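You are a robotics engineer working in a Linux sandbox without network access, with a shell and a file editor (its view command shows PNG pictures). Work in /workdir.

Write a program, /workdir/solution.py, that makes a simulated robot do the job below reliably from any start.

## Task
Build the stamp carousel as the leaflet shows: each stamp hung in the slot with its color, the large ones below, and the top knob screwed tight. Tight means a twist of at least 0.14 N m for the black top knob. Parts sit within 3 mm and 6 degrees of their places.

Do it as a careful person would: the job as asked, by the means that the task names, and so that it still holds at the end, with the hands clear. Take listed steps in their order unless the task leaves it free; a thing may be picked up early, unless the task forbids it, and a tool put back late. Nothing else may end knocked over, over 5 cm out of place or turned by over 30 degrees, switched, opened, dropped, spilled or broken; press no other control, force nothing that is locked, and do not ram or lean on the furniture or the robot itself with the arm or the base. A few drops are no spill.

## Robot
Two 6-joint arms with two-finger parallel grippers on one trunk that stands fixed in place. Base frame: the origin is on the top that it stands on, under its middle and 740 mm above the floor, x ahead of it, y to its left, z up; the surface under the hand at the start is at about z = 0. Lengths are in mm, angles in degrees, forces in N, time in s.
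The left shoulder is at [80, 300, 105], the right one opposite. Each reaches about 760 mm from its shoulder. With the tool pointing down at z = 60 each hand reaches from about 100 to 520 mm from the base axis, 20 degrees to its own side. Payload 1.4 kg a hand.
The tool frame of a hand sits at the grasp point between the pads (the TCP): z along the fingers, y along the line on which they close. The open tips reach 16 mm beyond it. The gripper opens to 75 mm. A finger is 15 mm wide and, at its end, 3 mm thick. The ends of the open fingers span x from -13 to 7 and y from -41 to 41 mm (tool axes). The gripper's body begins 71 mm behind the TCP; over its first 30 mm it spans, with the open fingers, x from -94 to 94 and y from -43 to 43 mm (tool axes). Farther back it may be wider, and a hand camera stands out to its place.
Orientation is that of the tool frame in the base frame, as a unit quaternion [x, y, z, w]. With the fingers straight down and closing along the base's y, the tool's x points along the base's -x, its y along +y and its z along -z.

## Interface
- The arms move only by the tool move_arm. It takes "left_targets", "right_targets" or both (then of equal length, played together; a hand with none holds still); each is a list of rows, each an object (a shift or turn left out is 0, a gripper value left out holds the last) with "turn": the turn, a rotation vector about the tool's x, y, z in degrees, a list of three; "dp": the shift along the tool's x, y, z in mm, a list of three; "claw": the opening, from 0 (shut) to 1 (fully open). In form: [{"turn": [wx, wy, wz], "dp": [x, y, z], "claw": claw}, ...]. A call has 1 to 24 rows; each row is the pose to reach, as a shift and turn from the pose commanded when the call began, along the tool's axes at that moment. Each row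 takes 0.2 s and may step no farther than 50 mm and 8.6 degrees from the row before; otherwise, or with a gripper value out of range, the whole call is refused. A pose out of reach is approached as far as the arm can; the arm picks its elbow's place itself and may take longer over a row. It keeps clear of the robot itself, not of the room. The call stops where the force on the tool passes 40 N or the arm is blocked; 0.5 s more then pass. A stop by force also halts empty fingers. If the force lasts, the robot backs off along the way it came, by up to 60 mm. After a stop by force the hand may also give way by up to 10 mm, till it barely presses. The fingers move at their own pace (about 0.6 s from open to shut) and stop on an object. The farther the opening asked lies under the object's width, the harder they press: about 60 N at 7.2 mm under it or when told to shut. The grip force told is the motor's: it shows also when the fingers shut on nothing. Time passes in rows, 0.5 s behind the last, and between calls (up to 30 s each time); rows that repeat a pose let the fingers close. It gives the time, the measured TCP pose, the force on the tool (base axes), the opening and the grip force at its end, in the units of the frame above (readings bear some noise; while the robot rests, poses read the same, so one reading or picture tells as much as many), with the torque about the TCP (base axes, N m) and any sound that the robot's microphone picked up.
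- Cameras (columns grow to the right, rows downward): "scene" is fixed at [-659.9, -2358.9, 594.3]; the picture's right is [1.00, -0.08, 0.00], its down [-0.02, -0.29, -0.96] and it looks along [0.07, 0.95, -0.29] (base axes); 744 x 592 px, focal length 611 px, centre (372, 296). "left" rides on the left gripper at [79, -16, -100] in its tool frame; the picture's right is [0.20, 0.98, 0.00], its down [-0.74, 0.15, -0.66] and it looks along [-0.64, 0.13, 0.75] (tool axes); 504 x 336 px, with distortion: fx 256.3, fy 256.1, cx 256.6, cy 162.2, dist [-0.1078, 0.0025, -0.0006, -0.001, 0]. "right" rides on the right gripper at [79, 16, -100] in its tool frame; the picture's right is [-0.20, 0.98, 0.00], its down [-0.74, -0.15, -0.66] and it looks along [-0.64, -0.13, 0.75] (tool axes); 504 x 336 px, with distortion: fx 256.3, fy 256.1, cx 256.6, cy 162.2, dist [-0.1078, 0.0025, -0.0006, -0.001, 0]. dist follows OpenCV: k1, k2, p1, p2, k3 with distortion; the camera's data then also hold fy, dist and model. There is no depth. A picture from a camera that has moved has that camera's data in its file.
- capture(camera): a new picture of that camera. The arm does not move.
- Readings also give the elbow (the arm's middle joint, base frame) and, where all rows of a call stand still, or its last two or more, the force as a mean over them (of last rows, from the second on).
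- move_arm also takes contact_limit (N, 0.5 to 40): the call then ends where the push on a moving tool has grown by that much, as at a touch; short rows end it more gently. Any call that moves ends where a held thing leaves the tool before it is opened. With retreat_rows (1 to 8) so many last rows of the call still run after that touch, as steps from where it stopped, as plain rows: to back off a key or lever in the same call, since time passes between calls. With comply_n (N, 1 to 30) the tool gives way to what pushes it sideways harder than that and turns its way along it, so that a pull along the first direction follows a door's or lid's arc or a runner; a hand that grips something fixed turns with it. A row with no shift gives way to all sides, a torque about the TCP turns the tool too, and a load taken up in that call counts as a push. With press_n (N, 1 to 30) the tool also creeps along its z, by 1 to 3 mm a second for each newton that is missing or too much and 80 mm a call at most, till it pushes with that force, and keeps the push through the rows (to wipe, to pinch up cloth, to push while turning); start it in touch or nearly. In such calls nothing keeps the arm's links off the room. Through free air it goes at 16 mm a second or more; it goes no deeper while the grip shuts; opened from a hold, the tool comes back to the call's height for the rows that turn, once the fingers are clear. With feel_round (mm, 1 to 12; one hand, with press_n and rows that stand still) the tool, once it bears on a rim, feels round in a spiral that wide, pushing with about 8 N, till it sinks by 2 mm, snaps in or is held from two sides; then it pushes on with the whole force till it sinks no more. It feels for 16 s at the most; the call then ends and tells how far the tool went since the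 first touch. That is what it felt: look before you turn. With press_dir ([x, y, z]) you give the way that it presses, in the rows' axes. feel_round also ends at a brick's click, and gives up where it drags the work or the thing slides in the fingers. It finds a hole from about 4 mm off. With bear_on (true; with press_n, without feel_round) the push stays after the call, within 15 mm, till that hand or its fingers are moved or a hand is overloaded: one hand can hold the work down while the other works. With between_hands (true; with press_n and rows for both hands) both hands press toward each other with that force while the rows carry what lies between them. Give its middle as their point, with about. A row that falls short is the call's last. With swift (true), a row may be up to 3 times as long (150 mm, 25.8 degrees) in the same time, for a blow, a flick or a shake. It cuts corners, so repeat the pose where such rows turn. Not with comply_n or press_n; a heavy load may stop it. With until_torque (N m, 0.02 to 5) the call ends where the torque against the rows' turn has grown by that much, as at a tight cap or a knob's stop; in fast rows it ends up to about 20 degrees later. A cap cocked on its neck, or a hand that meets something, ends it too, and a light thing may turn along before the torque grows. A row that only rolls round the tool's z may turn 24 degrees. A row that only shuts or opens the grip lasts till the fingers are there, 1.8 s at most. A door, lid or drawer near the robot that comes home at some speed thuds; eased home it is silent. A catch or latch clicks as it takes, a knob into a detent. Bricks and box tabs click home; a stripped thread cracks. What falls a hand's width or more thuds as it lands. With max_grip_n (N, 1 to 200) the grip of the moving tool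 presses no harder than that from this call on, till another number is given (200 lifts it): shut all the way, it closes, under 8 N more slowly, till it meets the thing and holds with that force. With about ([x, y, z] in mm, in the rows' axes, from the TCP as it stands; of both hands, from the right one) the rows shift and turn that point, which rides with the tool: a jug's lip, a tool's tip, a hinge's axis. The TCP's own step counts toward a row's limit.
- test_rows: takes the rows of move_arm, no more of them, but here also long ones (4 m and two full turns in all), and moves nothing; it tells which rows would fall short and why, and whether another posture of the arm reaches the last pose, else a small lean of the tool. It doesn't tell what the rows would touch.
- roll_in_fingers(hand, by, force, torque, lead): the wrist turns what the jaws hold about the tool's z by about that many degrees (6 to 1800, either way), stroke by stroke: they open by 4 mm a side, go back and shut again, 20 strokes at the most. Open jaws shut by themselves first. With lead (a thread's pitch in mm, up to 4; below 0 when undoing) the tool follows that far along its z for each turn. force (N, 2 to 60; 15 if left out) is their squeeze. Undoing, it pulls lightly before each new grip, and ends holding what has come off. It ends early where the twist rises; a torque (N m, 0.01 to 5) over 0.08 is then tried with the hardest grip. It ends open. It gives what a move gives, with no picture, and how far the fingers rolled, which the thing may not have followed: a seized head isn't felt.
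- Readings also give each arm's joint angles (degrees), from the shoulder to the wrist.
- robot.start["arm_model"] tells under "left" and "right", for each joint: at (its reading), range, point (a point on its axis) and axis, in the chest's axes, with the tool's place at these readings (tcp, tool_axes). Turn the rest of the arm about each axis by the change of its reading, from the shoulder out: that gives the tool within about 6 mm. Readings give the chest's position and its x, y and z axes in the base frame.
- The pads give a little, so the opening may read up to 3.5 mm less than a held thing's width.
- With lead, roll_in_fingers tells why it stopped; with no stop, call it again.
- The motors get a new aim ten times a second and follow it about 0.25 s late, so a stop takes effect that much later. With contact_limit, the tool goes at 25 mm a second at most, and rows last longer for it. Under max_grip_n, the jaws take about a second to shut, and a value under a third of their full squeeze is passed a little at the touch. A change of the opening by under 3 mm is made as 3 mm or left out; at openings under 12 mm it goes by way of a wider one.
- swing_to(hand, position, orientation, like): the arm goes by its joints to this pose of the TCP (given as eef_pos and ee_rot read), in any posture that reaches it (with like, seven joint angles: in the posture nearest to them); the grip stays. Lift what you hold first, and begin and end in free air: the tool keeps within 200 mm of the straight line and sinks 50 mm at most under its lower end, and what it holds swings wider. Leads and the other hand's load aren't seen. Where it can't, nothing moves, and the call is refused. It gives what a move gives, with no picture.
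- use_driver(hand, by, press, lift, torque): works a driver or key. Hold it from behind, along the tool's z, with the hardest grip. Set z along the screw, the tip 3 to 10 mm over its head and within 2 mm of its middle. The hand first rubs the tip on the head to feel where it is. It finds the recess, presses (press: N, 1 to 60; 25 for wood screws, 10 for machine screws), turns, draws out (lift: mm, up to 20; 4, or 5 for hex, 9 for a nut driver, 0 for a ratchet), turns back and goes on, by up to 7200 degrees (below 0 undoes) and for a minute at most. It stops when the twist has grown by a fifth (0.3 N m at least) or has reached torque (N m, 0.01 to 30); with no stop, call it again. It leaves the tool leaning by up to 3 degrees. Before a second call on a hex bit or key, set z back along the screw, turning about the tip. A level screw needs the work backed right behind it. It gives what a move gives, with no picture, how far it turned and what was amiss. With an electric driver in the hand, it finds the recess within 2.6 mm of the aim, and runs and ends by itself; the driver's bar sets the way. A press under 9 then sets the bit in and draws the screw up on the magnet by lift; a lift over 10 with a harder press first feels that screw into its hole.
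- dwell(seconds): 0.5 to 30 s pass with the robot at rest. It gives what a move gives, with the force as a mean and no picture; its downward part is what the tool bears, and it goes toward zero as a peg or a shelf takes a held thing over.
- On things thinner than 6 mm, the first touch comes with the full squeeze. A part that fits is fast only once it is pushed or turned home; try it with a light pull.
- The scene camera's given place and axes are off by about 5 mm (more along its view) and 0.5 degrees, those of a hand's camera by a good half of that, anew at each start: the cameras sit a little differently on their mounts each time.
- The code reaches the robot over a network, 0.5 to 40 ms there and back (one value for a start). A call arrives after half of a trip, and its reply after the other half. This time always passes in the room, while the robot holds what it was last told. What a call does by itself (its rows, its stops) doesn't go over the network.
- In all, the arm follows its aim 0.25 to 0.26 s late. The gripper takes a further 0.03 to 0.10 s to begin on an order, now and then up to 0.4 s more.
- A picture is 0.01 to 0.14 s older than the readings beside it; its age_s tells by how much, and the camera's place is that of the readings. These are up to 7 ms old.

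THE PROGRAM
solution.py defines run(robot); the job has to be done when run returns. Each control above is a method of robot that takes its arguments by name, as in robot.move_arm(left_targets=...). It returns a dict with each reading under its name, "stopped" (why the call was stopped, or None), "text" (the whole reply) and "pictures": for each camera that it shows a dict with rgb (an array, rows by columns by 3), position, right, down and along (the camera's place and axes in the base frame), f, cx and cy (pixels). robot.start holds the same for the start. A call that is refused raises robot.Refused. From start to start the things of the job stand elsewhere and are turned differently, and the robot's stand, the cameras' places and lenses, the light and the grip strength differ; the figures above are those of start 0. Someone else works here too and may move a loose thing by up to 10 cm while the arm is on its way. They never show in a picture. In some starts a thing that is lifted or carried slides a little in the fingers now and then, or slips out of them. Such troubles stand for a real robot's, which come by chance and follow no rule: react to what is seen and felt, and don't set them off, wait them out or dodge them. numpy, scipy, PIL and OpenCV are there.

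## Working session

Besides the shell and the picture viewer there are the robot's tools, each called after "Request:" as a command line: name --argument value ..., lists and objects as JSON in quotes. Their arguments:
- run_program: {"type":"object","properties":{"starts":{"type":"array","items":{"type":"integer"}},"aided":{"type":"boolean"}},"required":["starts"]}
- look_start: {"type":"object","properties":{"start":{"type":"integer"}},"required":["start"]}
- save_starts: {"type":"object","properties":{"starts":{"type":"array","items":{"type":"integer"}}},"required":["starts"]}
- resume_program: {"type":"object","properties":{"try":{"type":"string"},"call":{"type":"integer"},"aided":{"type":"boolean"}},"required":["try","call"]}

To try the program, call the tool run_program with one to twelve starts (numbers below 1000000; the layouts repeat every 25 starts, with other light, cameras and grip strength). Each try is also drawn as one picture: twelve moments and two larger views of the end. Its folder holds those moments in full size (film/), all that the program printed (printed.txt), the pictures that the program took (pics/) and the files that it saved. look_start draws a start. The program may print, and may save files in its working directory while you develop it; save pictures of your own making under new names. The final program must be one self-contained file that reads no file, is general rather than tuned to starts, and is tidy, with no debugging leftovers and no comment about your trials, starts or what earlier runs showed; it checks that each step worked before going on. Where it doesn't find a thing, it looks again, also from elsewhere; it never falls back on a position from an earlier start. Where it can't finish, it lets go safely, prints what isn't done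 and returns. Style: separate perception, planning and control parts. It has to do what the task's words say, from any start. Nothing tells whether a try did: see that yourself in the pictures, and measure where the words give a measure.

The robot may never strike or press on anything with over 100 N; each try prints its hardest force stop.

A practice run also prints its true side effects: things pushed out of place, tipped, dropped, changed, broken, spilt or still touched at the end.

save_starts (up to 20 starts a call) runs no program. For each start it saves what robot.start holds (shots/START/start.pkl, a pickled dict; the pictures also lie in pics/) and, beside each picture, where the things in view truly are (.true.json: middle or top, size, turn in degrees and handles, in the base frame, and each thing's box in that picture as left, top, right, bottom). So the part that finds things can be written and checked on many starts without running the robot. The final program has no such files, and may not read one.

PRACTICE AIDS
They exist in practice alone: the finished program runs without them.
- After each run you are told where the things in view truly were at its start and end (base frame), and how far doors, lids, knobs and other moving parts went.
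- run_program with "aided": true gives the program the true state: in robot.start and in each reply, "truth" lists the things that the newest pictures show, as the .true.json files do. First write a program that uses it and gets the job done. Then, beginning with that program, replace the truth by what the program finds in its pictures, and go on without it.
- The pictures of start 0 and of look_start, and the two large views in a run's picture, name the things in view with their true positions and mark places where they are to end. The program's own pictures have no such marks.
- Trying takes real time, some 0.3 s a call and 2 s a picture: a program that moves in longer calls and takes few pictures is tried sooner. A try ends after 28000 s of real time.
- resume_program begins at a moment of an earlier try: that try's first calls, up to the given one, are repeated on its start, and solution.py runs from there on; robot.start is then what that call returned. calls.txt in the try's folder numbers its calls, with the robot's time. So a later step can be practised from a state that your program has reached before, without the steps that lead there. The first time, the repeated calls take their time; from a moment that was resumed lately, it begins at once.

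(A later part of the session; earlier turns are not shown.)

```bash
cd /workdir; cat src/f_scene.py
```

```text
# ======================================================================================
# Perception: what is known of the parts, kept up to date with every picture
# ======================================================================================

class Part:
    """A part of the kit. label is the evidence that a stamp's label is on its -y side."""

    def __init__(self, kind, place):
        self.kind, self.shape, self.place = kind, SHAPES[kind], place
        self.color, self.dots, self.label = None, None, 0.0
        self.fitted, self.tight, self.lost, self.abandoned = kind == "foot", False, False, False
        self.inspected, self.reseated, self.taken = 0, 0, []

    def __str__(self):
        return self.kind.replace(" ", f" {self.color} ") if self.color else self.kind

    @property
    def pose(self):
        return self.place.pose

    @property
    def centre(self):
        return apply(self.pose, [self.shape.middle * UP])[0]

    @property
    def hulls(self):
        pose = self.pose
        return [apply(pose, points) for points in self.shape.bulk]

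    @property
    def resting(self):
        return isinstance(self.place, Place) and not self.lost

    @property
    def lying(self):
        return self.resting and lean_of(self.pose) > 45

    def distance(self, points):
        """How far the points are beside the part, seen from above."""
        x, y, radius = column(np.concatenate(self.hulls))[:3]
        return np.linalg.norm(points[..., :2] - [x, y], axis=-1) - radius

    def note_label(self, evidence):
        """Adds evidence, and turns the stamp's frame round if the label is on the other side."""
        self.label += evidence
        if self.label < 0:
            self.label, half_turn = -self.label, standing(0, 0, 0, 180)
            if isinstance(self.place, Place):
                self.place.rest = self.place.rest @ half_turn
            else:
                self.place.offset = self.place.offset @ half_turn


class Scene:
    """The parts that were found. Its pose is that of the post, on which the carousel is built."""

    TABLE = (-30, 620)

    def __init__(self):
        self.map, self.parts = Map(), []

    def all_of(self, kind):
        return [part for part in self.parts if part.kind == kind]

    def one(self, kind):
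        return next(iter(self.all_of(kind)), None)

    def held_by(self, arm):
        return next((part for part in self.parts if getattr(part.place, "base", None) is arm), None)

    def missing(self):
        return [kind for kind, count in COUNTS.items() if len(self.all_of(kind)) < count]

    @property
    def pose(self):
        return standing(*self.one("foot").pose[:2, 3])

    def wheel_for(self, stamp):
        return next(self.one(wheel) for wheel in CARRIES if CARRIES[wheel] == stamp.kind)

    def seat_of(self, stamp, out=0.0, up=0.0):
        """The pose of a stamp in the slot of its color."""
        wheel = self.wheel_for(stamp)
        return wheel.pose @ slot_pose(wheel.kind, wheel.dots.index(stamp.color) * 360 / len(wheel.dots), out, up)

    def miss_of(self, stamp):
        """The twist from its seat to a stamp, taken at its head: x runs along the rim, y toward the post."""
        head = standing(0, 0, STAMPS[stamp.kind][3])
        return to_twist(inverse(self.seat_of(stamp) @ head) @ stamp.pose @ head)

    def settle(self, part):
        """Notes where a part that leaves the fingers will come to rest."""
        pose = part.pose
        on_post = inverse(self.pose) @ pose
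        if part.kind in SEATS and np.linalg.norm(on_post[:2, 3]) < 8 and pose[2, 3] < POST_TOP + 3:
            height = np.clip(pose[2, 3], SEATS["knob"], KNOB_START) if part.kind == "knob" else SEATS[part.kind]
            part.place = Attached(self, standing(0, 0, height, yaw_of(on_post)))
        elif part.kind in STAMPS and self.wheel_for(part).fitted and np.linalg.norm(self.miss_of(part)[:3]) < 18:
            part.place = Attached(self.wheel_for(part), inverse(self.wheel_for(part).pose) @ self.seat_of(part))
        else:
            rest = min(rests_of(part.kind), key=lambda rest: np.linalg.norm(rest[2, :3] - pose[2, :3]))
            part.place, part.lost = Place(pose, rest), pose[2, 3] > rest[2, 3] + 5

    def unblocked(self, view, pose, middle, ignore=()):
        """The view without the parts that may hide one at this pose."""
        camera, hulls = view.pose, []
        reach = np.linalg.norm(pose[:2, 3] - camera[:2, 3])
        height = apply(pose, [middle * UP])[0, 2]
        for part in self.parts:
            if part not in ignore and not part.lost:
                nearer = np.linalg.norm(part.pose[:2, 3] - camera[:2, 3]) < reach - 5
                hulls += [hull for hull in part.hulls
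                          if hull[:, 2].min() > height - 1.5 or (nearer and hull[:, 2].max() > pose[2, 3] + 6)]
        return view.without([apply(inverse(camera), hull) for hull in hulls])

    def view_of(self, view, part):
        return self.unblocked(view, part.pose, part.shape.middle, [part])

    @staticmethod
    def best_views(views, point, count):
        merits = np.array([sight_quality(view, view.pose[None], point[None], 12)[0, 0]
                           / np.linalg.norm(view.pose[:3, 3] - point) for view in views])
        return [views[index] for index in np.argsort(-merits)[:count] if merits[index] > 3e-4]

    def sight(self, view, part, slack=3.0):
        """Fits a resting part near its place in one picture, and keeps a good fit for the map."""
        pose = inverse(view.pose) @ part.pose
        middle = apply(pose, [part.shape.middle * UP])[0]
        if not 30 < middle[2] < 700 or np.any(abs(view.project(middle) - view.centre) > 0.6 * view.size):
            return None
        view = self.view_of(view, part)
        wide = np.clip(slack * view.focal[0] / middle[2], 3, 10)
        fit = fit_shape(view, part.shape, pose, (slack, slack, 1.2, 0.6, 0.6, 5), (wide, 0.7 * wide, 3, 2, 1.5),
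                        pivot=inverse(part.place.rest))
        if fit.samples < 25:
            return None
        if fit.support > 0.66:
            self.map.sightings.append(Sighting(view, fit, part.place))
            if part.kind in STAMPS:
                part.note_label(label_evidence(view, part.kind, view.pose @ fit.pose, part.shape))
        return fit

    def find_wheels(self, views):
        """Wheels show their whole pose in one picture, so the arms are first calibrated on them."""
        grid = table_grid(self.TABLE, (-750, 1100), 5)
        for view, kind in itertools.product(views, WHEELS):
            fit = find_wheel(view, kind, grid)
            if fit and all(wheel.resting and wheel.dots is None for wheel in self.all_of(kind)):
                if not self.one(kind):
                    self.parts.append(Part(kind, Place(view.pose @ fit.pose)))
                wheel = self.one(kind)
                turn = yaw_of(wheel.pose) - yaw_of(view.pose @ fit.pose)
                pose = fit.pose @ standing(0, 0, 0, turn - wrap(turn, 360 / WHEELS[kind][1]))
                fit = fit_shape(view, wheel.shape, pose, (15, 15, 25, 4, 4, 6), (2, 1.5))
                self.map.sightings.append(Sighting(view, fit, wheel.place))
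        self.map.adjust((300, 100, 30, 10, 3, 3))

    def is_taken(self, point, ignore=None, room=6.0):
        return any(part.distance(point) < room for part in self.parts if part.resting and part is not ignore)

    def candidates(self, views, kind, grid, count, ignore=None, rest=np.eye(4)):
        """The likeliest places of such a part that no other part explains, with their scores."""
        middle = apply(rest, [SHAPES[kind].middle * UP])[0, 2]
        spots = blob_spots(views, grid, middle, 75 if kind == "foot" else 20)
        found = []
        for spot in itertools.islice((spot for spot in spots if not self.is_taken(spot, ignore)), count):
            best = [self.unblocked(view, standing(*spot), middle, [ignore])
                    for view in self.best_views(views, spot + middle * UP, 3)]
            if best:
                found.append((*trial(best, kind, spot, rest), kind))
        return found

    def discover(self, views, kinds, stretch, least):
        """Adds the missing parts of these kinds that can be found on this stretch of the table.
        Returns the other places at which one may be, the likeliest first."""
        views = [view for view in views if self.map.knows(view.model)]
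        grid = table_grid((self.TABLE[0], self.pose[0, 3] + 205) if self.one("foot") else self.TABLE, stretch, 3)
        count = 8 + sum(COUNTS[kind] - len(self.all_of(kind)) for kind in kinds)
        found = [one for kind in kinds if kind in self.missing() for one in self.candidates(views, kind, grid, count)]
        found, new = sorted(found, key=lambda one: -one[0]), []
        for score, place, kind in found:
            if score > least and kind in self.missing() and not self.is_taken(place.pose[:3, 3]):
                new.append(Part(kind, place))
                self.parts.append(new[-1])
        for view, part in itertools.product(views, new):
            self.sight(view, part, 4)
        self.map.adjust((10, 3))
        leads = [place.pose[:3, 3] for score, place, kind in found if kind in self.missing()]
        return [lead for lead in leads if not self.is_taken(lead)]

    def read_colors(self, views):
        """Names the colors of the stamps and dots that have none yet."""
        for kind in STAMPS:
            new = [stamp for stamp in self.all_of(kind) if not stamp.color]
            free = [name for name in PALETTES[kind] if all(stamp.color != name for stamp in self.all_of(kind))]
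            colors = [median_color([handle_color(self.view_of(view, stamp), kind, stamp.pose)
                                    for view in self.best_views(views, stamp.centre, 5)]) for stamp in new]
            for stamp, name in zip(new, name_colors(colors, free) if new else ()):
                stamp.color = name
        for wheel in (part for part in self.parts if part.kind in WHEELS and not part.dots):
            colors = np.array([dot_colors(self.view_of(view, wheel), wheel.kind, wheel.pose)
                               for view in self.best_views(views, wheel.centre, 7)])
            wheel.dots = name_colors([median_color(dot) for dot in np.swapaxes(colors, 0, 1)], PALETTES[wheel.kind])

    def review(self, view, skip=None):
        """Checks the resting parts against a new picture, and follows those that were moved."""
        fits = {part: self.sight(view, part) for part in self.parts if part.resting and part is not skip}
        self.map.adjust()
        for part, fit in fits.items():
            if fit and fit.support < 0.42 and fit.samples > 40 and (part.color or part.dots or part.kind not in PALETTES):
                self.refind([view], part, 125, 0.7)

    @staticmethod
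    def by_dots(view, wheel, pose):
        """The wheel's pose, turned by whole slots so that the dots' colors are in their places."""
        slots = len(wheel.dots)
        distances = color_distances(dot_colors(view, wheel.kind, pose), wheel.dots)
        shift = np.argmin([np.trace(np.roll(distances, -shift, 0)) + 1.2 * (shift > 0) for shift in range(slots)])
        return pose @ standing(0, 0, 0, shift * 360 / slots)

    def refind(self, views, part, reach, least):
        """Looks for a part up to reach from where it was; tells whether it was found."""
        x, y = part.pose[:2, 3]
        if part.kind in WHEELS:
            grid = table_grid((x - reach - 110, x + reach + 110), (y - reach - 110, y + reach + 110), 5)
            fits = [(view, find_wheel(view, part.kind, grid)) for view in views]
            found = [(fit.support, Place(self.by_dots(view, part, view.pose @ fit.pose))) for view, fit in fits if fit]
        else:
            grid = table_grid((x - reach, x + reach), (y - reach, y + reach), 3)
            found = [one[:2] for rest in rests_of(part.kind)[::2]
                     for one in self.candidates(views, part.kind, grid, int(reach / 20), part, rest)]
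        for score, place in sorted(found, key=lambda one: -one[0]):
            if part.color:
                color = median_color([handle_color(view, part.kind, place.pose) for view in views])
                score *= color_distances([color], [part.color])[0, 0] < 0.3
            if score > least:
                part.place, part.lost, part.label = place, False, 0.0
                for view in views:
                    self.sight(view, part)
                self.map.adjust()
                return True
        return False

    def check_yaw(self, view, stamp):
        """Turns a standing stamp on the map if a close picture shows its block clearly better that way."""
        view, pose = self.view_of(view, stamp), inverse(view.pose) @ stamp.pose
        fits = [fit_shape(view, stamp.shape, pose @ turn, (4, 4, 1.2, 0.6, 0.6, 8), (8, 5, 3, 2, 1.5))
                for turn in standing(0, 0, 0, [0, 20, -20, 40, -40, 60, -60, 80, -80])]
        best = max(fits, key=lambda fit: fit.support)
        if best.support > max(0.66, fits[0].support + 0.03) and gap(fits[0].pose, best.pose)[1] > 5:
            stamp.place = Place(view.pose @ best.pose)
            stamp.label *= gap(pose, best.pose)[1] < 40

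    def measure(self, view, part):
        """The pose of a resting part as this picture shows it, if it is near its place."""
        if part.kind in STAMPS and not part.lying:
            self.check_yaw(view, part)
        rest, fit = part.place.rest, self.sight(view, part, 4)
        if not fit or fit.support < 0.55:
            return None
        level = view.pose @ fit.pose @ inverse(rest)
        return standing(*level[:3, 3], yaw_of(level)) @ part.place.rest

    def measure_held(self, view, part, shape=None):
        """Corrects how the part sits in the fingers; tells whether the picture shows it there.
        It can slide, pitch and spin between the jaws, but hardly move across them."""
        shape, hold, back = shape or CLOSE_SHAPES[part.kind], part.place.offset, inverse(view.model.mount)
        tool, stamp = inverse(hold), part.kind in STAMPS
        pivot = standing(0, 0, (tool @ [0, 0, 7, 1])[2], heading(tool[:3, 1]) - 90)
        if stamp:
            view = self.unblocked(view, part.pose, shape.middle, [part, self.wheel_for(part)])
        plain = not stamp or shows_block(view, shape, back @ hold)
        slack, enough = ((2, 0.8, 2, 1, 4, 7), 0.8) if plain else ((1.5, 0.8, 1.5, 0.5, 1, 0.1), 0.6)
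        slips = [frame(rot(1, pitch), slide * UP) for pitch, slide in ((0, 0), (8, 0), (-8, 0), (0, -5), (16, -2), (-16, -2))]
        slips += list(standing(0, 0, 0, [16, -16, 34, -34, 56, -56, 80, -80])) * (stamp and plain)
        best = fit_near(view, shape, back @ hold, slack, pivot, slips, enough)
        if best.merit < 0.5:
            return False
        part.place.offset = inverse(back) @ best.pose
        if stamp:
            part.label *= gap(hold, part.place.offset)[1] < 40
            part.note_label(label_evidence(view, part.kind, view.pose @ best.pose, shape))
        return True

    def measure_wheel(self, view, wheel):
        """Corrects the pose of a wheel on the post; tells whether the picture shows it there."""
        view, back = self.view_of(view, wheel), inverse(view.pose)
        level = self.pose @ standing(0, 0, SEATS[wheel.kind], yaw_of(wheel.pose))
        best = best_fit((fit_shape(view, wheel.shape, back @ level @ standing(0, 0, 0, turn), (2, 2, 1.5, 1, 1, 8),
                                   (8, 5, 3, 2, 1.5), back @ level) for turn in (0, 7, -7, 14, -14, 21, -21, 28)), 0.8)
        if best.merit < 0.62 or best.samples < 50:
            return False
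        wheel.place.offset = inverse(self.pose) @ self.by_dots(view, wheel, view.pose @ best.pose)
        return True

    def measure_hung(self, view, stamp):
        """Corrects how a stamp hangs in its slot; tells whether the picture shows it there."""
        wheel, seat = self.wheel_for(stamp), self.seat_of(stamp)
        view = self.unblocked(view, seat, stamp.shape.middle, [stamp, wheel])
        shape, pose = hung_shape(wheel.kind), inverse(view.pose) @ seat @ standing(0, 0, 0, self.miss_of(stamp)[5])
        plain = shows_block(view, shape, pose)
        slips = [*standing(0, [0, -5, -10]), *standing(0, 0, 0, [12, -12, 26, -26, 45, -45] * plain)]
        best = fit_near(view, shape, pose, (1, 3, 0.4, 1, 1, 7 if plain else 0.1), standing(0, 0, shape.middle), slips, 0.78)
        if best.merit < 0.48:
            return False
        stamp.place, stamp.lost = Attached(wheel, inverse(wheel.pose) @ view.pose @ best.pose), False
        return True

    def measure_threaded(self, view, part):
        """Corrects the pose of a part on the post; tells whether the picture shows it at its place."""
        fit = fit_shape(self.view_of(view, part), part.shape, inverse(view.pose) @ part.pose, (1, 1, 4, 1, 1, 3),
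                        (8, 5, 3, 2, 1.5))
        x, y, z = (inverse(self.pose) @ view.pose @ fit.pose)[:3, 3]
        seated = fit.support > 0.5 and -4.5 < z - SEATS[part.kind] < (12 if part.kind == "knob" else 4.5)
        if seated:
            part.place.offset = standing(x, y, z)
        return seated
```

```bash
cd /workdir; cat src/k_control.py; cat dev/tail.py dev/lib.py dev/v1.py dev/ed.py dev/tr.sh
```

```text
# ======================================================================================
# Control: moving a soft arm precisely
# ======================================================================================

class Stopped(Trouble):
    """The robot ended a move before its last row."""


class Friction:
    """How far each joint trails its command, learned from the moves made."""

    USUAL = np.array([[0.42, 0.0, 0.0], [0.38, 0.15, -0.1], [0.45, 0.13, -0.25],
                      [0.95, 0.38, -0.05], [0.9, 0.8, 0.0], [0.7, 0.0, 0.0]])
    FIRMNESS = np.diag([2.0, 40.0, 3.0])
    SOFTNESS = np.array([0.72, 0.72, 0.72, 5.7, 5.7, 5.7])

    def __init__(self):
        self.normal = np.tile(self.FIRMNESS, (6, 1, 1))
        self.moment = self.USUAL @ self.FIRMNESS
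        self.terms = self.USUAL.copy()
        self.payload = 0.0

    def band(self, joints):
        """The middle and half the width of the range of commands at which a joint stays put."""
        sag = self.SOFTNESS * gravity_load(joints, 0, self.payload)
        return self.terms[:, 2] - sag, self.terms[:, 0] + self.terms[:, 1] * abs(gravity_load(joints))

    def learn(self, joints, short, sense):
        """Takes in by how much the joints that moved in this sense fell short."""
        causes = np.stack([sense, sense * abs(gravity_load(joints)), np.ones(6)], 1)
        causes *= ((sense != 0) & (abs(short) < 0.7))[:, None]
        self.normal += causes[:, :, None] * causes[:, None]
        self.moment += causes * (np.sum(causes * self.terms, 1) + short)[:, None]
        self.terms = np.linalg.solve(self.normal, self.moment[..., None])[..., 0]


def paced(path, speed, ease):
    """Rows along a path of joints, about speed mm each; with ease they die down at the end."""
    steps = np.maximum(np.linalg.norm(np.diff(links(path)[1][:, :3, 3], axis=0), axis=1),
                       5 * abs(np.diff(path, axis=0)).max(1))
    length = np.r_[0, np.cumsum(steps + 1e-6)]
    places, step = [0.0], 0.0
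    while places[-1] < length[-1]:
        left = length[-1] - places[-1]
        step = min(speed, step + 14, 0.42 * left + 0.25 if ease else 0.6 * left + 5)
        places.append(places[-1] + step)
    return np.stack([np.interp(places[1:], length, joint) for joint in path.T], 1)


class Arm:
    """One arm: its readings, its model and the moves that it can make."""

    ROWS, ROW_SHIFT, ROW_TURN = 24, 48.0, 8.3

    def __init__(self, robot, hand, model):
        self.robot, self.hand, self.model = robot, hand, model
        self.friction = Friction()
        self.claw, self.sense = 1.0, np.zeros(6)
        self._read(robot.start)
        self.command = self.joints.copy()

    def _read(self, reply):
        """Takes the joints from all that tells about them: their own readings and the tool's pose."""
        angles, side = reply[f"{self.hand}_joint angles"], -SIDES[self.hand]
        joints = np.array([side * angles[0], angles[1], angles[3], angles[4], side * (angles[5] - 90),
                           side * angles[6]])
        told = frame(Rotation.from_quat(reply[f"{self.hand}_ee_rot"]).as_matrix(), reply[f"{self.hand}_eef_pos"])
        misses = to_twist(inverse(arm_base(self.hand) @ links(joints + 0.01 * np.eye(7, 6, -1))[1]) @ told)
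        slope = (misses[0] - misses[1:]).T / 0.01
        self.joints = joints + np.linalg.solve(slope.T @ slope + 2.5 * np.eye(6), slope.T @ misses[0])
        self.opening = reply[f"{self.hand}_width"]
        self.torque = reply[f"{self.hand}_wrist_torque"][2]

    @property
    def pose(self):
        return self.model.tool(self.joints, self.sense)

    @property
    def strain(self):
        """Each joint's push as a share of its friction: beyond 1, something holds it back."""
        middle, half = self.friction.band(self.joints)
        return (self.command - self.joints - middle) / half

    def synchronize(self):
        """Makes the robot's commanded pose a known one, where the arm is."""
        self.command = np.clip(self.joints + self.friction.band(self.joints)[0], JOINT_LOW + 1, JOINT_HIGH - 1)
        pose = arm_base(self.hand) @ links(self.command)[1]
        try:
            self._read(self.robot.swing_to(hand=self.hand, position=pose[:3, 3].tolist(),
                                           orientation=Rotation.from_matrix(pose[:3, :3]).as_quat().tolist()))
        except self.robot.Refused:
            self.command = self.joints.copy()

    def _rows(self, commands):
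        steps = to_twist(inverse(links(self.command)[1]) @ links(commands)[1])
        return {f"{self.hand}_targets": [{"dp": step[:3].tolist(), "turn": step[3:].tolist(), "claw": self.claw}
                                         for step in steps]}

    def send(self, commands, **options):
        """Plays these joint commands, a row for each, and more where a step is too long for one."""
        rows = [self.command]
        for command in np.clip(commands, JOINT_LOW + 0.3, JOINT_HIGH - 0.3):
            shift, turn = gap(*links([rows[-1], command])[1])
            count = int(1.05 * max(shift / self.ROW_SHIFT, turn / self.ROW_TURN)) + 1
            rows.extend(np.linspace(rows[-1], command, count + 1)[1:])
        for end in range(len(rows), 1, -self.ROWS)[::-1]:
            batch = rows[max(end - self.ROWS, 1):end]
            try:
                reply = self.robot.move_arm(**self._rows(batch), **options)
            except self.robot.Refused as refusal:
                raise Stopped(refusal) from None
            self._read(reply)
            self.command = batch[-1]
            hindrance = reply["stopped"] or next((reply[key] for key in reply if "out of reach" in key), None)
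            if hindrance:
                self.synchronize()
                raise Stopped(hindrance)

    def _leading(self, rows):
        """Commands that are ahead of these joints by their friction, and the way each pushes at the end."""
        pushes = [np.clip(self.strain, -1, 1)]
        for move in np.diff(rows, axis=0, prepend=[self.joints]):
            pushes.append(np.clip(pushes[-1] + move / 0.2, -1, 1))
            self.sense = np.clip(self.sense + move / 0.2, -1, 1)
        middle, half = self.friction.band(rows)
        return rows + middle + half * pushes[1:], pushes[-1]

    def push_through(self, rows, **options):
        """Plays these joints, a row for each, and keeps pushing at the end."""
        self.send(self._leading(rows)[0], **options)

    def relax(self):
        self.send([self.joints + self.friction.band(self.joints)[0]])

    def follow(self, path, speed=38.0, end="rest"):
        """Leads the joints along the path.

        It ends at "rest", eased in with the joints relaxed, the same after a "touch" that may
        have held it back, still pushing ("push"), or just "roughly".
        """
        eased = end in ("rest", "touch")
        rows = paced(np.vstack([self.joints, path]), speed, eased)
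        slid = abs(rows[-1] - np.vstack([self.joints, rows])[-9:][0]) > 0.7
        commands, push = self._leading(rows)
        if eased:
            commands = np.vstack([commands, commands[-1] - np.outer([0, 0.5, 1], self.friction.band(rows[-1])[1] * push)])
        self.send(commands)
        if end == "rest":
            self.friction.learn(self.joints, rows[-1] - self.joints, np.rint(push) * slid)

    def joints_along(self, poses):
        """The readings at which the tool is at these poses, when it comes there along them."""
        moves = np.diff(self.model.joints(poses), axis=0, prepend=[self.model.joints(self.pose)])
        path = self.model.joints(poses, np.clip(self.sense + np.cumsum(moves, 0) / 0.2, -1, 1))
        if joint_room(path).min() < 0:
            raise Trouble("out of reach")
        return path

    def slide(self, *poses, speed=10.0, end="rest"):
        """Moves the tool through the poses on straight lines."""
        lines = [between(a, b, np.linspace(0, 1, int(sum(gap(a, b)) / 8) + 2)[1:])
                 for a, b in zip((self.pose,) + poses, poses)]
        self.follow(self.joints_along(np.concatenate(lines)), speed, end)

    def grip(self, opening, force=200):
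        self.claw = float(np.clip(opening / FULL_OPENING, 0, 1))
        self.send([self.command], max_grip_n=force)


# ---- development tail ----
import pickle as _pk, time as _tm, os as _os, sys as _sys
np.set_printoptions(precision=1, suppress=True, linewidth=170)
class _Rec:
    def __init__(s, robot): s._r = robot; s.start = robot.start; s.Refused = robot.Refused; s.n = 0; s.pics = 0; s.clock = 0; s.truth = {}; s.pairs = {}
    def __getattr__(s, n):
        if n.startswith('__'): raise AttributeError(n)
        def f(**k):
            r = getattr(s._r, n)(**k); s.n += 1; s.pics += n == 'capture'; s.clock = r.get('clock', s.clock)
            now = {t['name']: t for t in r.get('truth') or []}; s.truth.update(now)
            for name, t in now.items():
                w = now.get(name.split()[0] + ' stamp wheel')
                if w and name.endswith('stamp'): s.pairs[name] = (t, w)
            if r.get('stopped'): _log('   STOP', r['stopped'][:150])
            snd = {x: r[x] for x in r if 'sound' in x or 'heard' in x}
            if snd: _log('   SOUND', snd)
            return r
        return f
    def __getstate__(s): return {}
_R = None; _F = open('trace.txt', 'w')
def _log(*a): print(f'[{_R.n} p{_R.pics} {_R.clock:.0f}s]', *a, file=_F, flush=True)
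def _wrap(cls, name, pre=None, post=None):
    f = getattr(cls, name)
    def g(s, *a, **k):
        if pre: pre(s, *a, **k)
        r = f(s, *a, **k)
        if post: post(r, s, *a, **k)
        return r
    setattr(cls, name, g)
def _tilt(g): return np.arctan2(-g[2, 0], -g[2, 2]) / RAD
def _state(job):
    lenses, job.lenses = job.lenses, {h: copy.copy(v) for h, v in job.lenses.items()}
    for v in job.lenses.values(): v.rgb = v.light = None
    _os.makedirs('st', exist_ok=True); _pk.dump(job, open(f'st/{_R.n}.pkl', 'wb')); job.lenses = lenses
_wrap(Job, 'advance', lambda s, *a: _state(s)); _wrap(Job, 'tighten', lambda s, *a: _state(s))
_wrap(Job, 'perform', lambda s, st: _log(st.action.upper(), st.hand, st.part, f'cost {st.cost:.1f}', '' if st.grasp is None else f'tilt {_tilt(st.grasp):.0f} way {st.way} ang {st.angle}', '' if st.pose is None else st.pose[:3, 3]))
_wrap(Job, 'look_round', None, lambda r, s, v: _log('round', len(v), s.planner.hands, [(str(p), p.pose[:2, 3]) for p in s.scene.parts]))
_wrap(Planner, 'side_look', None, lambda r, s, p: _log('  side look', r[0], f'tilt {_tilt(r[1]):.0f} aside {wrap(heading(-r[1][:3, 2]) - s.slot_heading(p)):.0f}'))
_wrap(Job, 'look_closely', lambda s, p, f=None: _log('  close look', p))
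_wrap(Job, 'survey', None, lambda r, s, v: _log('SURVEY', *[f'{p}{p.pose[:2, 3].round()}{yaw_of(p.pose):.0f}/{p.label:.1f}' for p in s.scene.parts], s.scene.missing()))
for _n in ('read_label', 'search', 'inspect'): _wrap(Job, _n, lambda s, p, _n=_n: _log(_n.upper(), p))
_wrap(Job, 'close_on', None, lambda r, s, a, p, pose: _log('  width', a.opening))
_wrap(Job, 'look_at_slot', None, lambda r, s, a, p, *o: _log('  slot', r))
_wrap(Job, 'is_caught', lambda s, a, p: _log('  tapped in', p.pose[:3, 3] - s.scene.pose[:3, 3]), lambda r, s, a, p: _log('  caught', r, p.pose[:3, 3] - s.scene.pose[:3, 3]))
_wrap(Job, 'lower', None, lambda r, s, a, p, l: _log('  lowered', p.pose[:3, 3] - s.scene.pose[:3, 3], l))
_wrap(Job, 'screw', None, lambda r, s, a, k, *x: _log('  screw', r, k.pose[:3, 3] - s.scene.pose[:3, 3], a.torque))
_wrap(Job, 'twist_harder', None, lambda r, s, a, k, idle: _log('  twist', r, idle))
_wrap(Job, 'release', lambda s, a, o: _log('  release at', s.scene.held_by(a).pose[:3, 3] - s.scene.pose[:3, 3]))
_wrap(Planner, 'shun', lambda s: _sys.exc_info()[1] and _log('  TROUBLE', _sys.exc_info()[1]))
_fits = []
_fs = fit_shape
def fit_shape(*a, **k):
    r = _fs(*a, **k); _fits.append(r); del _fits[:-20]; return r
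def _best(): return f'sup {max((f.support for f in _fits), default=0):.2f} n {_fits[-1].samples if _fits else 0} x{len(_fits)}'
def _held(s, v, p, *a): _fits.clear(); s._o = p.place.offset
_wrap(Scene, 'measure_held', _held, lambda r, s, v, p, *a: _log('  held', r, _best(), to_twist(inverse(s._o) @ p.place.offset), f'label {p.label:.1f}', _err(p)))
_wrap(Scene, 'measure', lambda *a: _fits.clear(), lambda r, s, v, p: _log('  seen', _best(), r is not None and to_twist(inverse(p.pose) @ r), f'label {p.label:.1f}'))
_wrap(Scene, 'measure_wheel', _held, lambda r, s, v, p: _log('  wheel', r, _best(), p.place.offset[:3, 3], f'yaw {yaw_of(p.pose):.1f} lean {lean_of(p.pose):.1f}'))
_wrap(Scene, 'measure_hung', lambda *a: _fits.clear(), lambda r, s, v, p: _log('  hung', r, _best(), s.miss_of(p), _hungerr(s, p)))
_wrap(Scene, 'measure_threaded', lambda *a: _fits.clear(), lambda r, s, v, p: _log('  threaded', r, _best(), p.place.offset[:3, 3]))
_wrap(Scene, 'refind', lambda s, v, p, *a: setattr(s, '_p', p.pose), lambda r, s, v, p, *a: _log('  refind', p, a, r, (p.pose - s._p)[:2, 3], f'{wrap(yaw_of(p.pose) - yaw_of(s._p)):.0f} label {p.label:.1f} lean {lean_of(p.pose):.0f}', (_true(p) or {}).get('tilt')))
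_wrap(Scene, 'discover', None, lambda r, s, v, kinds, st, least: len(kinds) > 1 and _log('  discover', len(v), least, s.missing(), [x[:2].round() for x in r[:3]]))
def _true(p):
    n = {'large wheel': 'large stamp wheel', 'small wheel': 'small stamp wheel'}.get(p.kind, str(p))
    return _R.truth.get(n) or next((t for k, t in _R.truth.items() if all(w in k for w in str(p).split())), None)
def _slid(r, a, *poses, speed=10, end='rest'):
    if VERBOSE:
        job = _JOB[0]; p = job.scene.held_by(a)
        _log('     slide', end, 'miss', (a.pose - poses[-1])[:3, 3], 'part', p and (p.pose - job.scene.pose)[:3, 3], 'strain', a.strain)
_wrap(Arm, 'slide', None, _slid)
_JOB = []
_wrap(Job, "build", lambda s: _JOB.append(s))
def _halt(s, *a):
    if UNTIL and _R.n > UNTIL: raise SystemExit
_wrap(Job, 'advance', _halt)
VERBOSE = _os.path.exists('/workdir/dev/VERBOSE'); UNTIL = int(open('/workdir/dev/UNTIL').read()) if _os.path.exists('/workdir/dev/UNTIL') else 0
def _err(p):
    t = _true(p)
    return f"yawerr {wrap(yaw_of(p.pose) - t['yaw']):.0f} lean {lean_of(p.pose):.0f}/{t['tilt']}" if t and p.kind in STAMPS else ''
def _hungerr(s, p):
    t, w = _true(p), _true(s.wheel_for(p))
    if not (t and w): return ''
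    d = np.subtract(t['centre'], w['centre']); n = WHEELS[s.wheel_for(p).kind]
    return f"TRUE yaw {wrap(t['yaw'] - 90 - w['yaw'], 360 / n[1]):.0f} out {np.hypot(*d[:2]) - n[0] + SEAT_INSET:.1f}"
_REC = []
_DROPS = open('/workdir/dev/DROP').read().split(',') if _os.path.exists('/workdir/dev/DROP') else []
def _drop(r, s, st):
    k = next((d for d in _DROPS if d.strip() in str(st.part)), None)
    if k and lean_of(st.pose) < 45:
        _DROPS.remove(k); a = s.arms[st.hand]; rng = np.random.default_rng(_R.n)
        try: a.slide(a.pose @ frame(rot(0, rng.uniform(-20, 20)) @ rot(1, rng.choice([-15, 20]))))
        except Trouble: pass
        _log('DROP', st.part); s.release(a, 50); raise Trouble('dropped')
_wrap(Job, 'take', None, _drop)
def _verdict(job):
    T = dict(_R.truth); T.update({t['name']: t for t in _R.capture(camera='scene').get('truth') or []}); out = []
    if not T: return
    base = T['large stamp wheel']['centre']
    for n, z in (('long wooden sleeve', 50.5), ('large stamp wheel', 98), ('short wooden sleeve', 135.5), ('small stamp wheel', 173), ('brass collar', 192), ('black top knob', 211.5)):
        if n not in T: out.append('?' + n); continue
        d = np.subtract(T[n]['centre'], [*base[:2], z])
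        if np.linalg.norm(d) > 2.5: out.append(f'!{n} {d}')
    for p in job.scene.parts:
        if p.kind in STAMPS:
            if str(p) not in _R.pairs: out.append('?' + str(p)); continue
            t, tw = _R.pairs[str(p)]; n = WHEELS[job.scene.wheel_for(p).kind]
            d = np.subtract(t['centre'], tw['centre']); a = heading(d) - tw['yaw']; a -= wrap(a, 360 / n[1])
            y = wrap(t['yaw'] - 90 - tw['yaw'] - a); o = np.hypot(*d[:2]) - n[0] + SEAT_INSET
            out.append(('!' + str(p) + ' ' if abs(y) > 6 or abs(o) > 3 else '') + f"{y:.0f}/{o:.1f}/{p.color[:2]}{a % 360 * n[1] / 360:.0f}")
    print('VERDICT', ' '.join(out))
_wrap(Job, 'finish', None, lambda r, s: _verdict(s))
def _look(r, s, arm, reply=None): r.index = _R.pics if reply is None else 0; r.opening = arm.opening; r.truth = dict(_R.truth); _pk.dump((r.index, arm.hand, r.joints, r.sense, r.opening, r.truth), open('views.pkl', 'ab'))
_wrap(Hands, 'look', None, _look)
def _record(name):
    def pre(s, v, p, *a):
        kept, s.map.sightings = s.map.sightings, []
        shapes = [q.shape for q in s.parts]
        for q in s.parts: q.shape = None
        with open('rec.pkl', 'ab') as f: _pk.dump((name, v.index, v.model.hand, v.joints, v.sense, v.opening, s, s.parts.index(p), bool(a and a[0]), v.truth), f)
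        s.map.sightings = kept
        for q, sh in zip(s.parts, shapes): q.shape = sh
    _wrap(Scene, name, pre)
for _n in ('measure_held', 'measure_wheel', 'measure_hung', 'measure', 'measure_threaded'): _record(_n)
_run = run
def run(robot):
    global _R
    _R = _Rec(robot); t0 = _tm.time()
    try:
        if RESUME:
            job = _pk.load(open(RESUME, 'rb')); job.robot = _R; _R.n = int(_os.path.basename(RESUME)[:-4])
            for a in job.arms.values(): a.robot = _R
            for p in job.scene.parts: p.__dict__.setdefault('taken', [])
            job.__dict__.setdefault('active', None); job.planner.__dict__.setdefault('wanted', None); _JOB.append(job)
            Job.begin = lambda s: None
            if not job.scene.one('large wheel').resting: Job.make_room = lambda s: None
            try: job.build()
            except (Unfinished, Trouble) as reason: print(f"Stopping: {reason}.")
            job.finish()
        else: _run(_R)
    except SystemExit: pass
    except Exception:
        import traceback; open('crash.txt', 'w').write(traceback.format_exc()); print('CRASH', *traceback.format_exc().splitlines()[-4:])
    finally: print(f'calls {_R.n} pics {_R.pics} clock {_R.clock:.0f} real {_tm.time() - t0:.0f} cpu {_tm.process_time():.0f}')
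import glob,pickle,os,sys
import numpy as np
np.set_printoptions(precision=2,suppress=True,linewidth=170)
for _f in sorted(glob.glob('/workdir/src/[a-y]_*.py')): exec(compile(open(_f).read(),_f,'exec'))
from mont import mont
def draw(view,items,box=None,s=4,flip=True):
    im=np.clip((view.rgb[...,::-1]/255)**.8*255,0,255).astype(np.uint8)
    if box is None: x0,y0,w,h=0,0,504,336
    else: x0,y0,w,h=[int(b) for b in box]
    im=cv2.warpAffine(im,np.array([[s,0,-x0*s],[0,s,-y0*s]],float),(int(w*s),int(h*s)),flags=cv2.INTER_CUBIC)
    for shape,pose,col in items:
        for p in outline(view,shape,pose).pixels:
            cv2.circle(im,tuple(np.rint((p-[x0,y0])*s*16).astype(int)),16 if s>2 else 6,col,-1,cv2.LINE_AA,4)
    return cv2.rotate(im,cv2.ROTATE_180) if flip else im
def around(view,shape,pose,size=330,pad=10):
    p=np.concatenate([view.project(apply(pose,s.points)) for s in shape.solids+shape.marks]); c=(p.min(0)+p.max(0))/2; w=int((p.max(0)-p.min(0)).max()+2*pad)
    return cv2.resize(draw(view,[(shape,pose,(255,255,0))],(c[0]-w/2,c[1]-w/2,w,w),size/w),(size,size))
def load(start,run='018'):
    D,T=pickle.load(open(f'/workdir/runs/{run}_start{start}/survey.pkl','rb')); M=Map()
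    V=[View(d['picture'],M.models[d['hand']],d['joints'],d['sense'],d['opening']) for d in D]
    return M,V,T
def sheet(ims,cols,name='/tmp/a.png'):
    ims=list(ims)
    while len(ims)%cols: ims.append(np.zeros_like(ims[0]))
    cv2.imwrite(name,np.vstack([np.hstack(ims[i:i+cols]) for i in range(0,len(ims),cols)]))
class _Rec: pass
sys.modules['sol']=sys.modules[__name__]
def picture(run,index):
    import json
    fs=[f for f in sorted(glob.glob(run+'/pics/*.png'),key=lambda f:int(f.split('/')[-1].split('_')[0])) if not f.split('/')[-1].startswith('000')]
    f=fs[index-1]; d=json.load(open(f[:-3]+'json')); d['rgb']=cv2.imread(f)[...,::-1]; return d
def records(pattern,names=None):
    for run in sorted(glob.glob(f'/workdir/runs/{pattern}')):
        if not os.path.exists(run+'/rec.pkl'): continue
        f=open(run+'/rec.pkl','rb')
        while True:
            try: name,index,hand,joints,sense,opening,S,k,flag,truth=pickle.load(f)
            except EOFError: break
            if names and name not in names: continue
            for q in S.parts: q.shape=SHAPES[q.kind]
            yield dict(run=run,name=name,index=index,S=S,part=S.parts[k],flag=flag,truth=truth,view=lambda a=(run,index),b=(S.map.models[hand],joints,sense,opening):View(picture(*a),*b))
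def true_of(T,p):
    n={'large wheel':'large stamp wheel','small wheel':'small stamp wheel'}.get(p.kind,str(p))
    return T.get(n) or next((t for k,t in T.items() if all(w in k for w in str(p).split())),None)
def views_of(run, models):
    f = open(run + '/views.pkl', 'rb'); out = []
    while True:
        try: index, hand, joints, sense, opening, truth = pickle.load(f)
        except EOFError: return out
        if index: pic = picture(run, index)
        else:
            import json; pic = json.load(open(f'{run}/pics/000_{hand}.json')); pic['rgb'] = cv2.imread(f'{run}/pics/000_{hand}.png')[..., ::-1]
        v = View(pic, models[hand], joints, sense, opening); v.truth, v.index = truth, index; out.append(v)
from lib import *
run = '/workdir/runs/' + sys.argv[1]
S = Scene(); V = views_of(run, S.map.models); T = V[-1].truth
S.find_wheels(V[:2]); n = int(sys.argv[2]); k = 2
while k < n:
    j = k
    while j < n and V[j].model is V[k].model and j - k < 6: j += 1
    S.find_wheels(V[k:j]); S.discover(V[:j], ['foot'], (-700, 1100), 0.66); k = j
def report():
    for h, m in S.map.models.items():
        own = [s for s in S.map.sightings if s.model is m]; miss = np.linalg.norm(Map._misses(m, own)[0], axis=1)
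        print(h, len(own), 'miss med', np.median(miss).round(1), np.percentile(miss, 90).round(1), m.errors[:12], m.errors[24:])
report()
st = S.pose[1, 3] + np.array([-450, 560]); grid = table_grid(S.TABLE, st, 3)
for kind in STAMPS:
    found = S.candidates(V[:n], kind, grid, 28)
    print(kind, [(round(s, 2), p.pose[:2, 3].round().tolist()) for s, p, _ in sorted(found, key=lambda f: -f[0])[:17]])
S.discover(V[:n], [k for k in SHAPES if k not in WHEELS and k != 'foot'], st, 0.7); report(); print(S.missing())
for kind in STAMPS:
    found = S.candidates(V[:n], kind, grid, 12)
    print(kind, [(round(s, 2), p.pose[:2, 3].round().tolist()) for s, p, _ in sorted(found, key=lambda f: -f[0])[:7]])
ims = []
for s, p, kind in sorted(S.candidates(V[:n], 'large stamp', grid, 12), key=lambda f: -f[0])[:4]:
    for v in S.best_views(V[:n], p.pose[:3, 3] + 50 * UP, 3): ims.append(around(v, SHAPES[kind], inverse(v.pose) @ p.pose, 240))
sheet(ims, 6)
import glob
def sub(old,new,count=1):
    hits=[f for f in sorted(glob.glob('/workdir/src/*.py'))+['/workdir/dev/tail.py'] if old in open(f).read()]
    n=sum(open(f).read().count(old) for f in hits)
    if n==0 or (count and n!=count): print('!! FAILED',n,repr(old[:70])); return
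    for f in hits:
        s=open(f).read(); open(f,'w').write(s.replace(old,new))
#!/bin/bash
# tr.sh RUN: the notable lines of each trace of a run
for d in /workdir/runs/$1_*; do echo "== $d"; grep -E "TROUBLE|STOP|SEARCH|refind|SOUND|twist|TABLE|False|hung None|discover|READ_LABEL|TURN.*ang 0" $d/trace.txt | cut -c1-${2:-150}; cat $d/crash.txt 2>/dev/null; done
```

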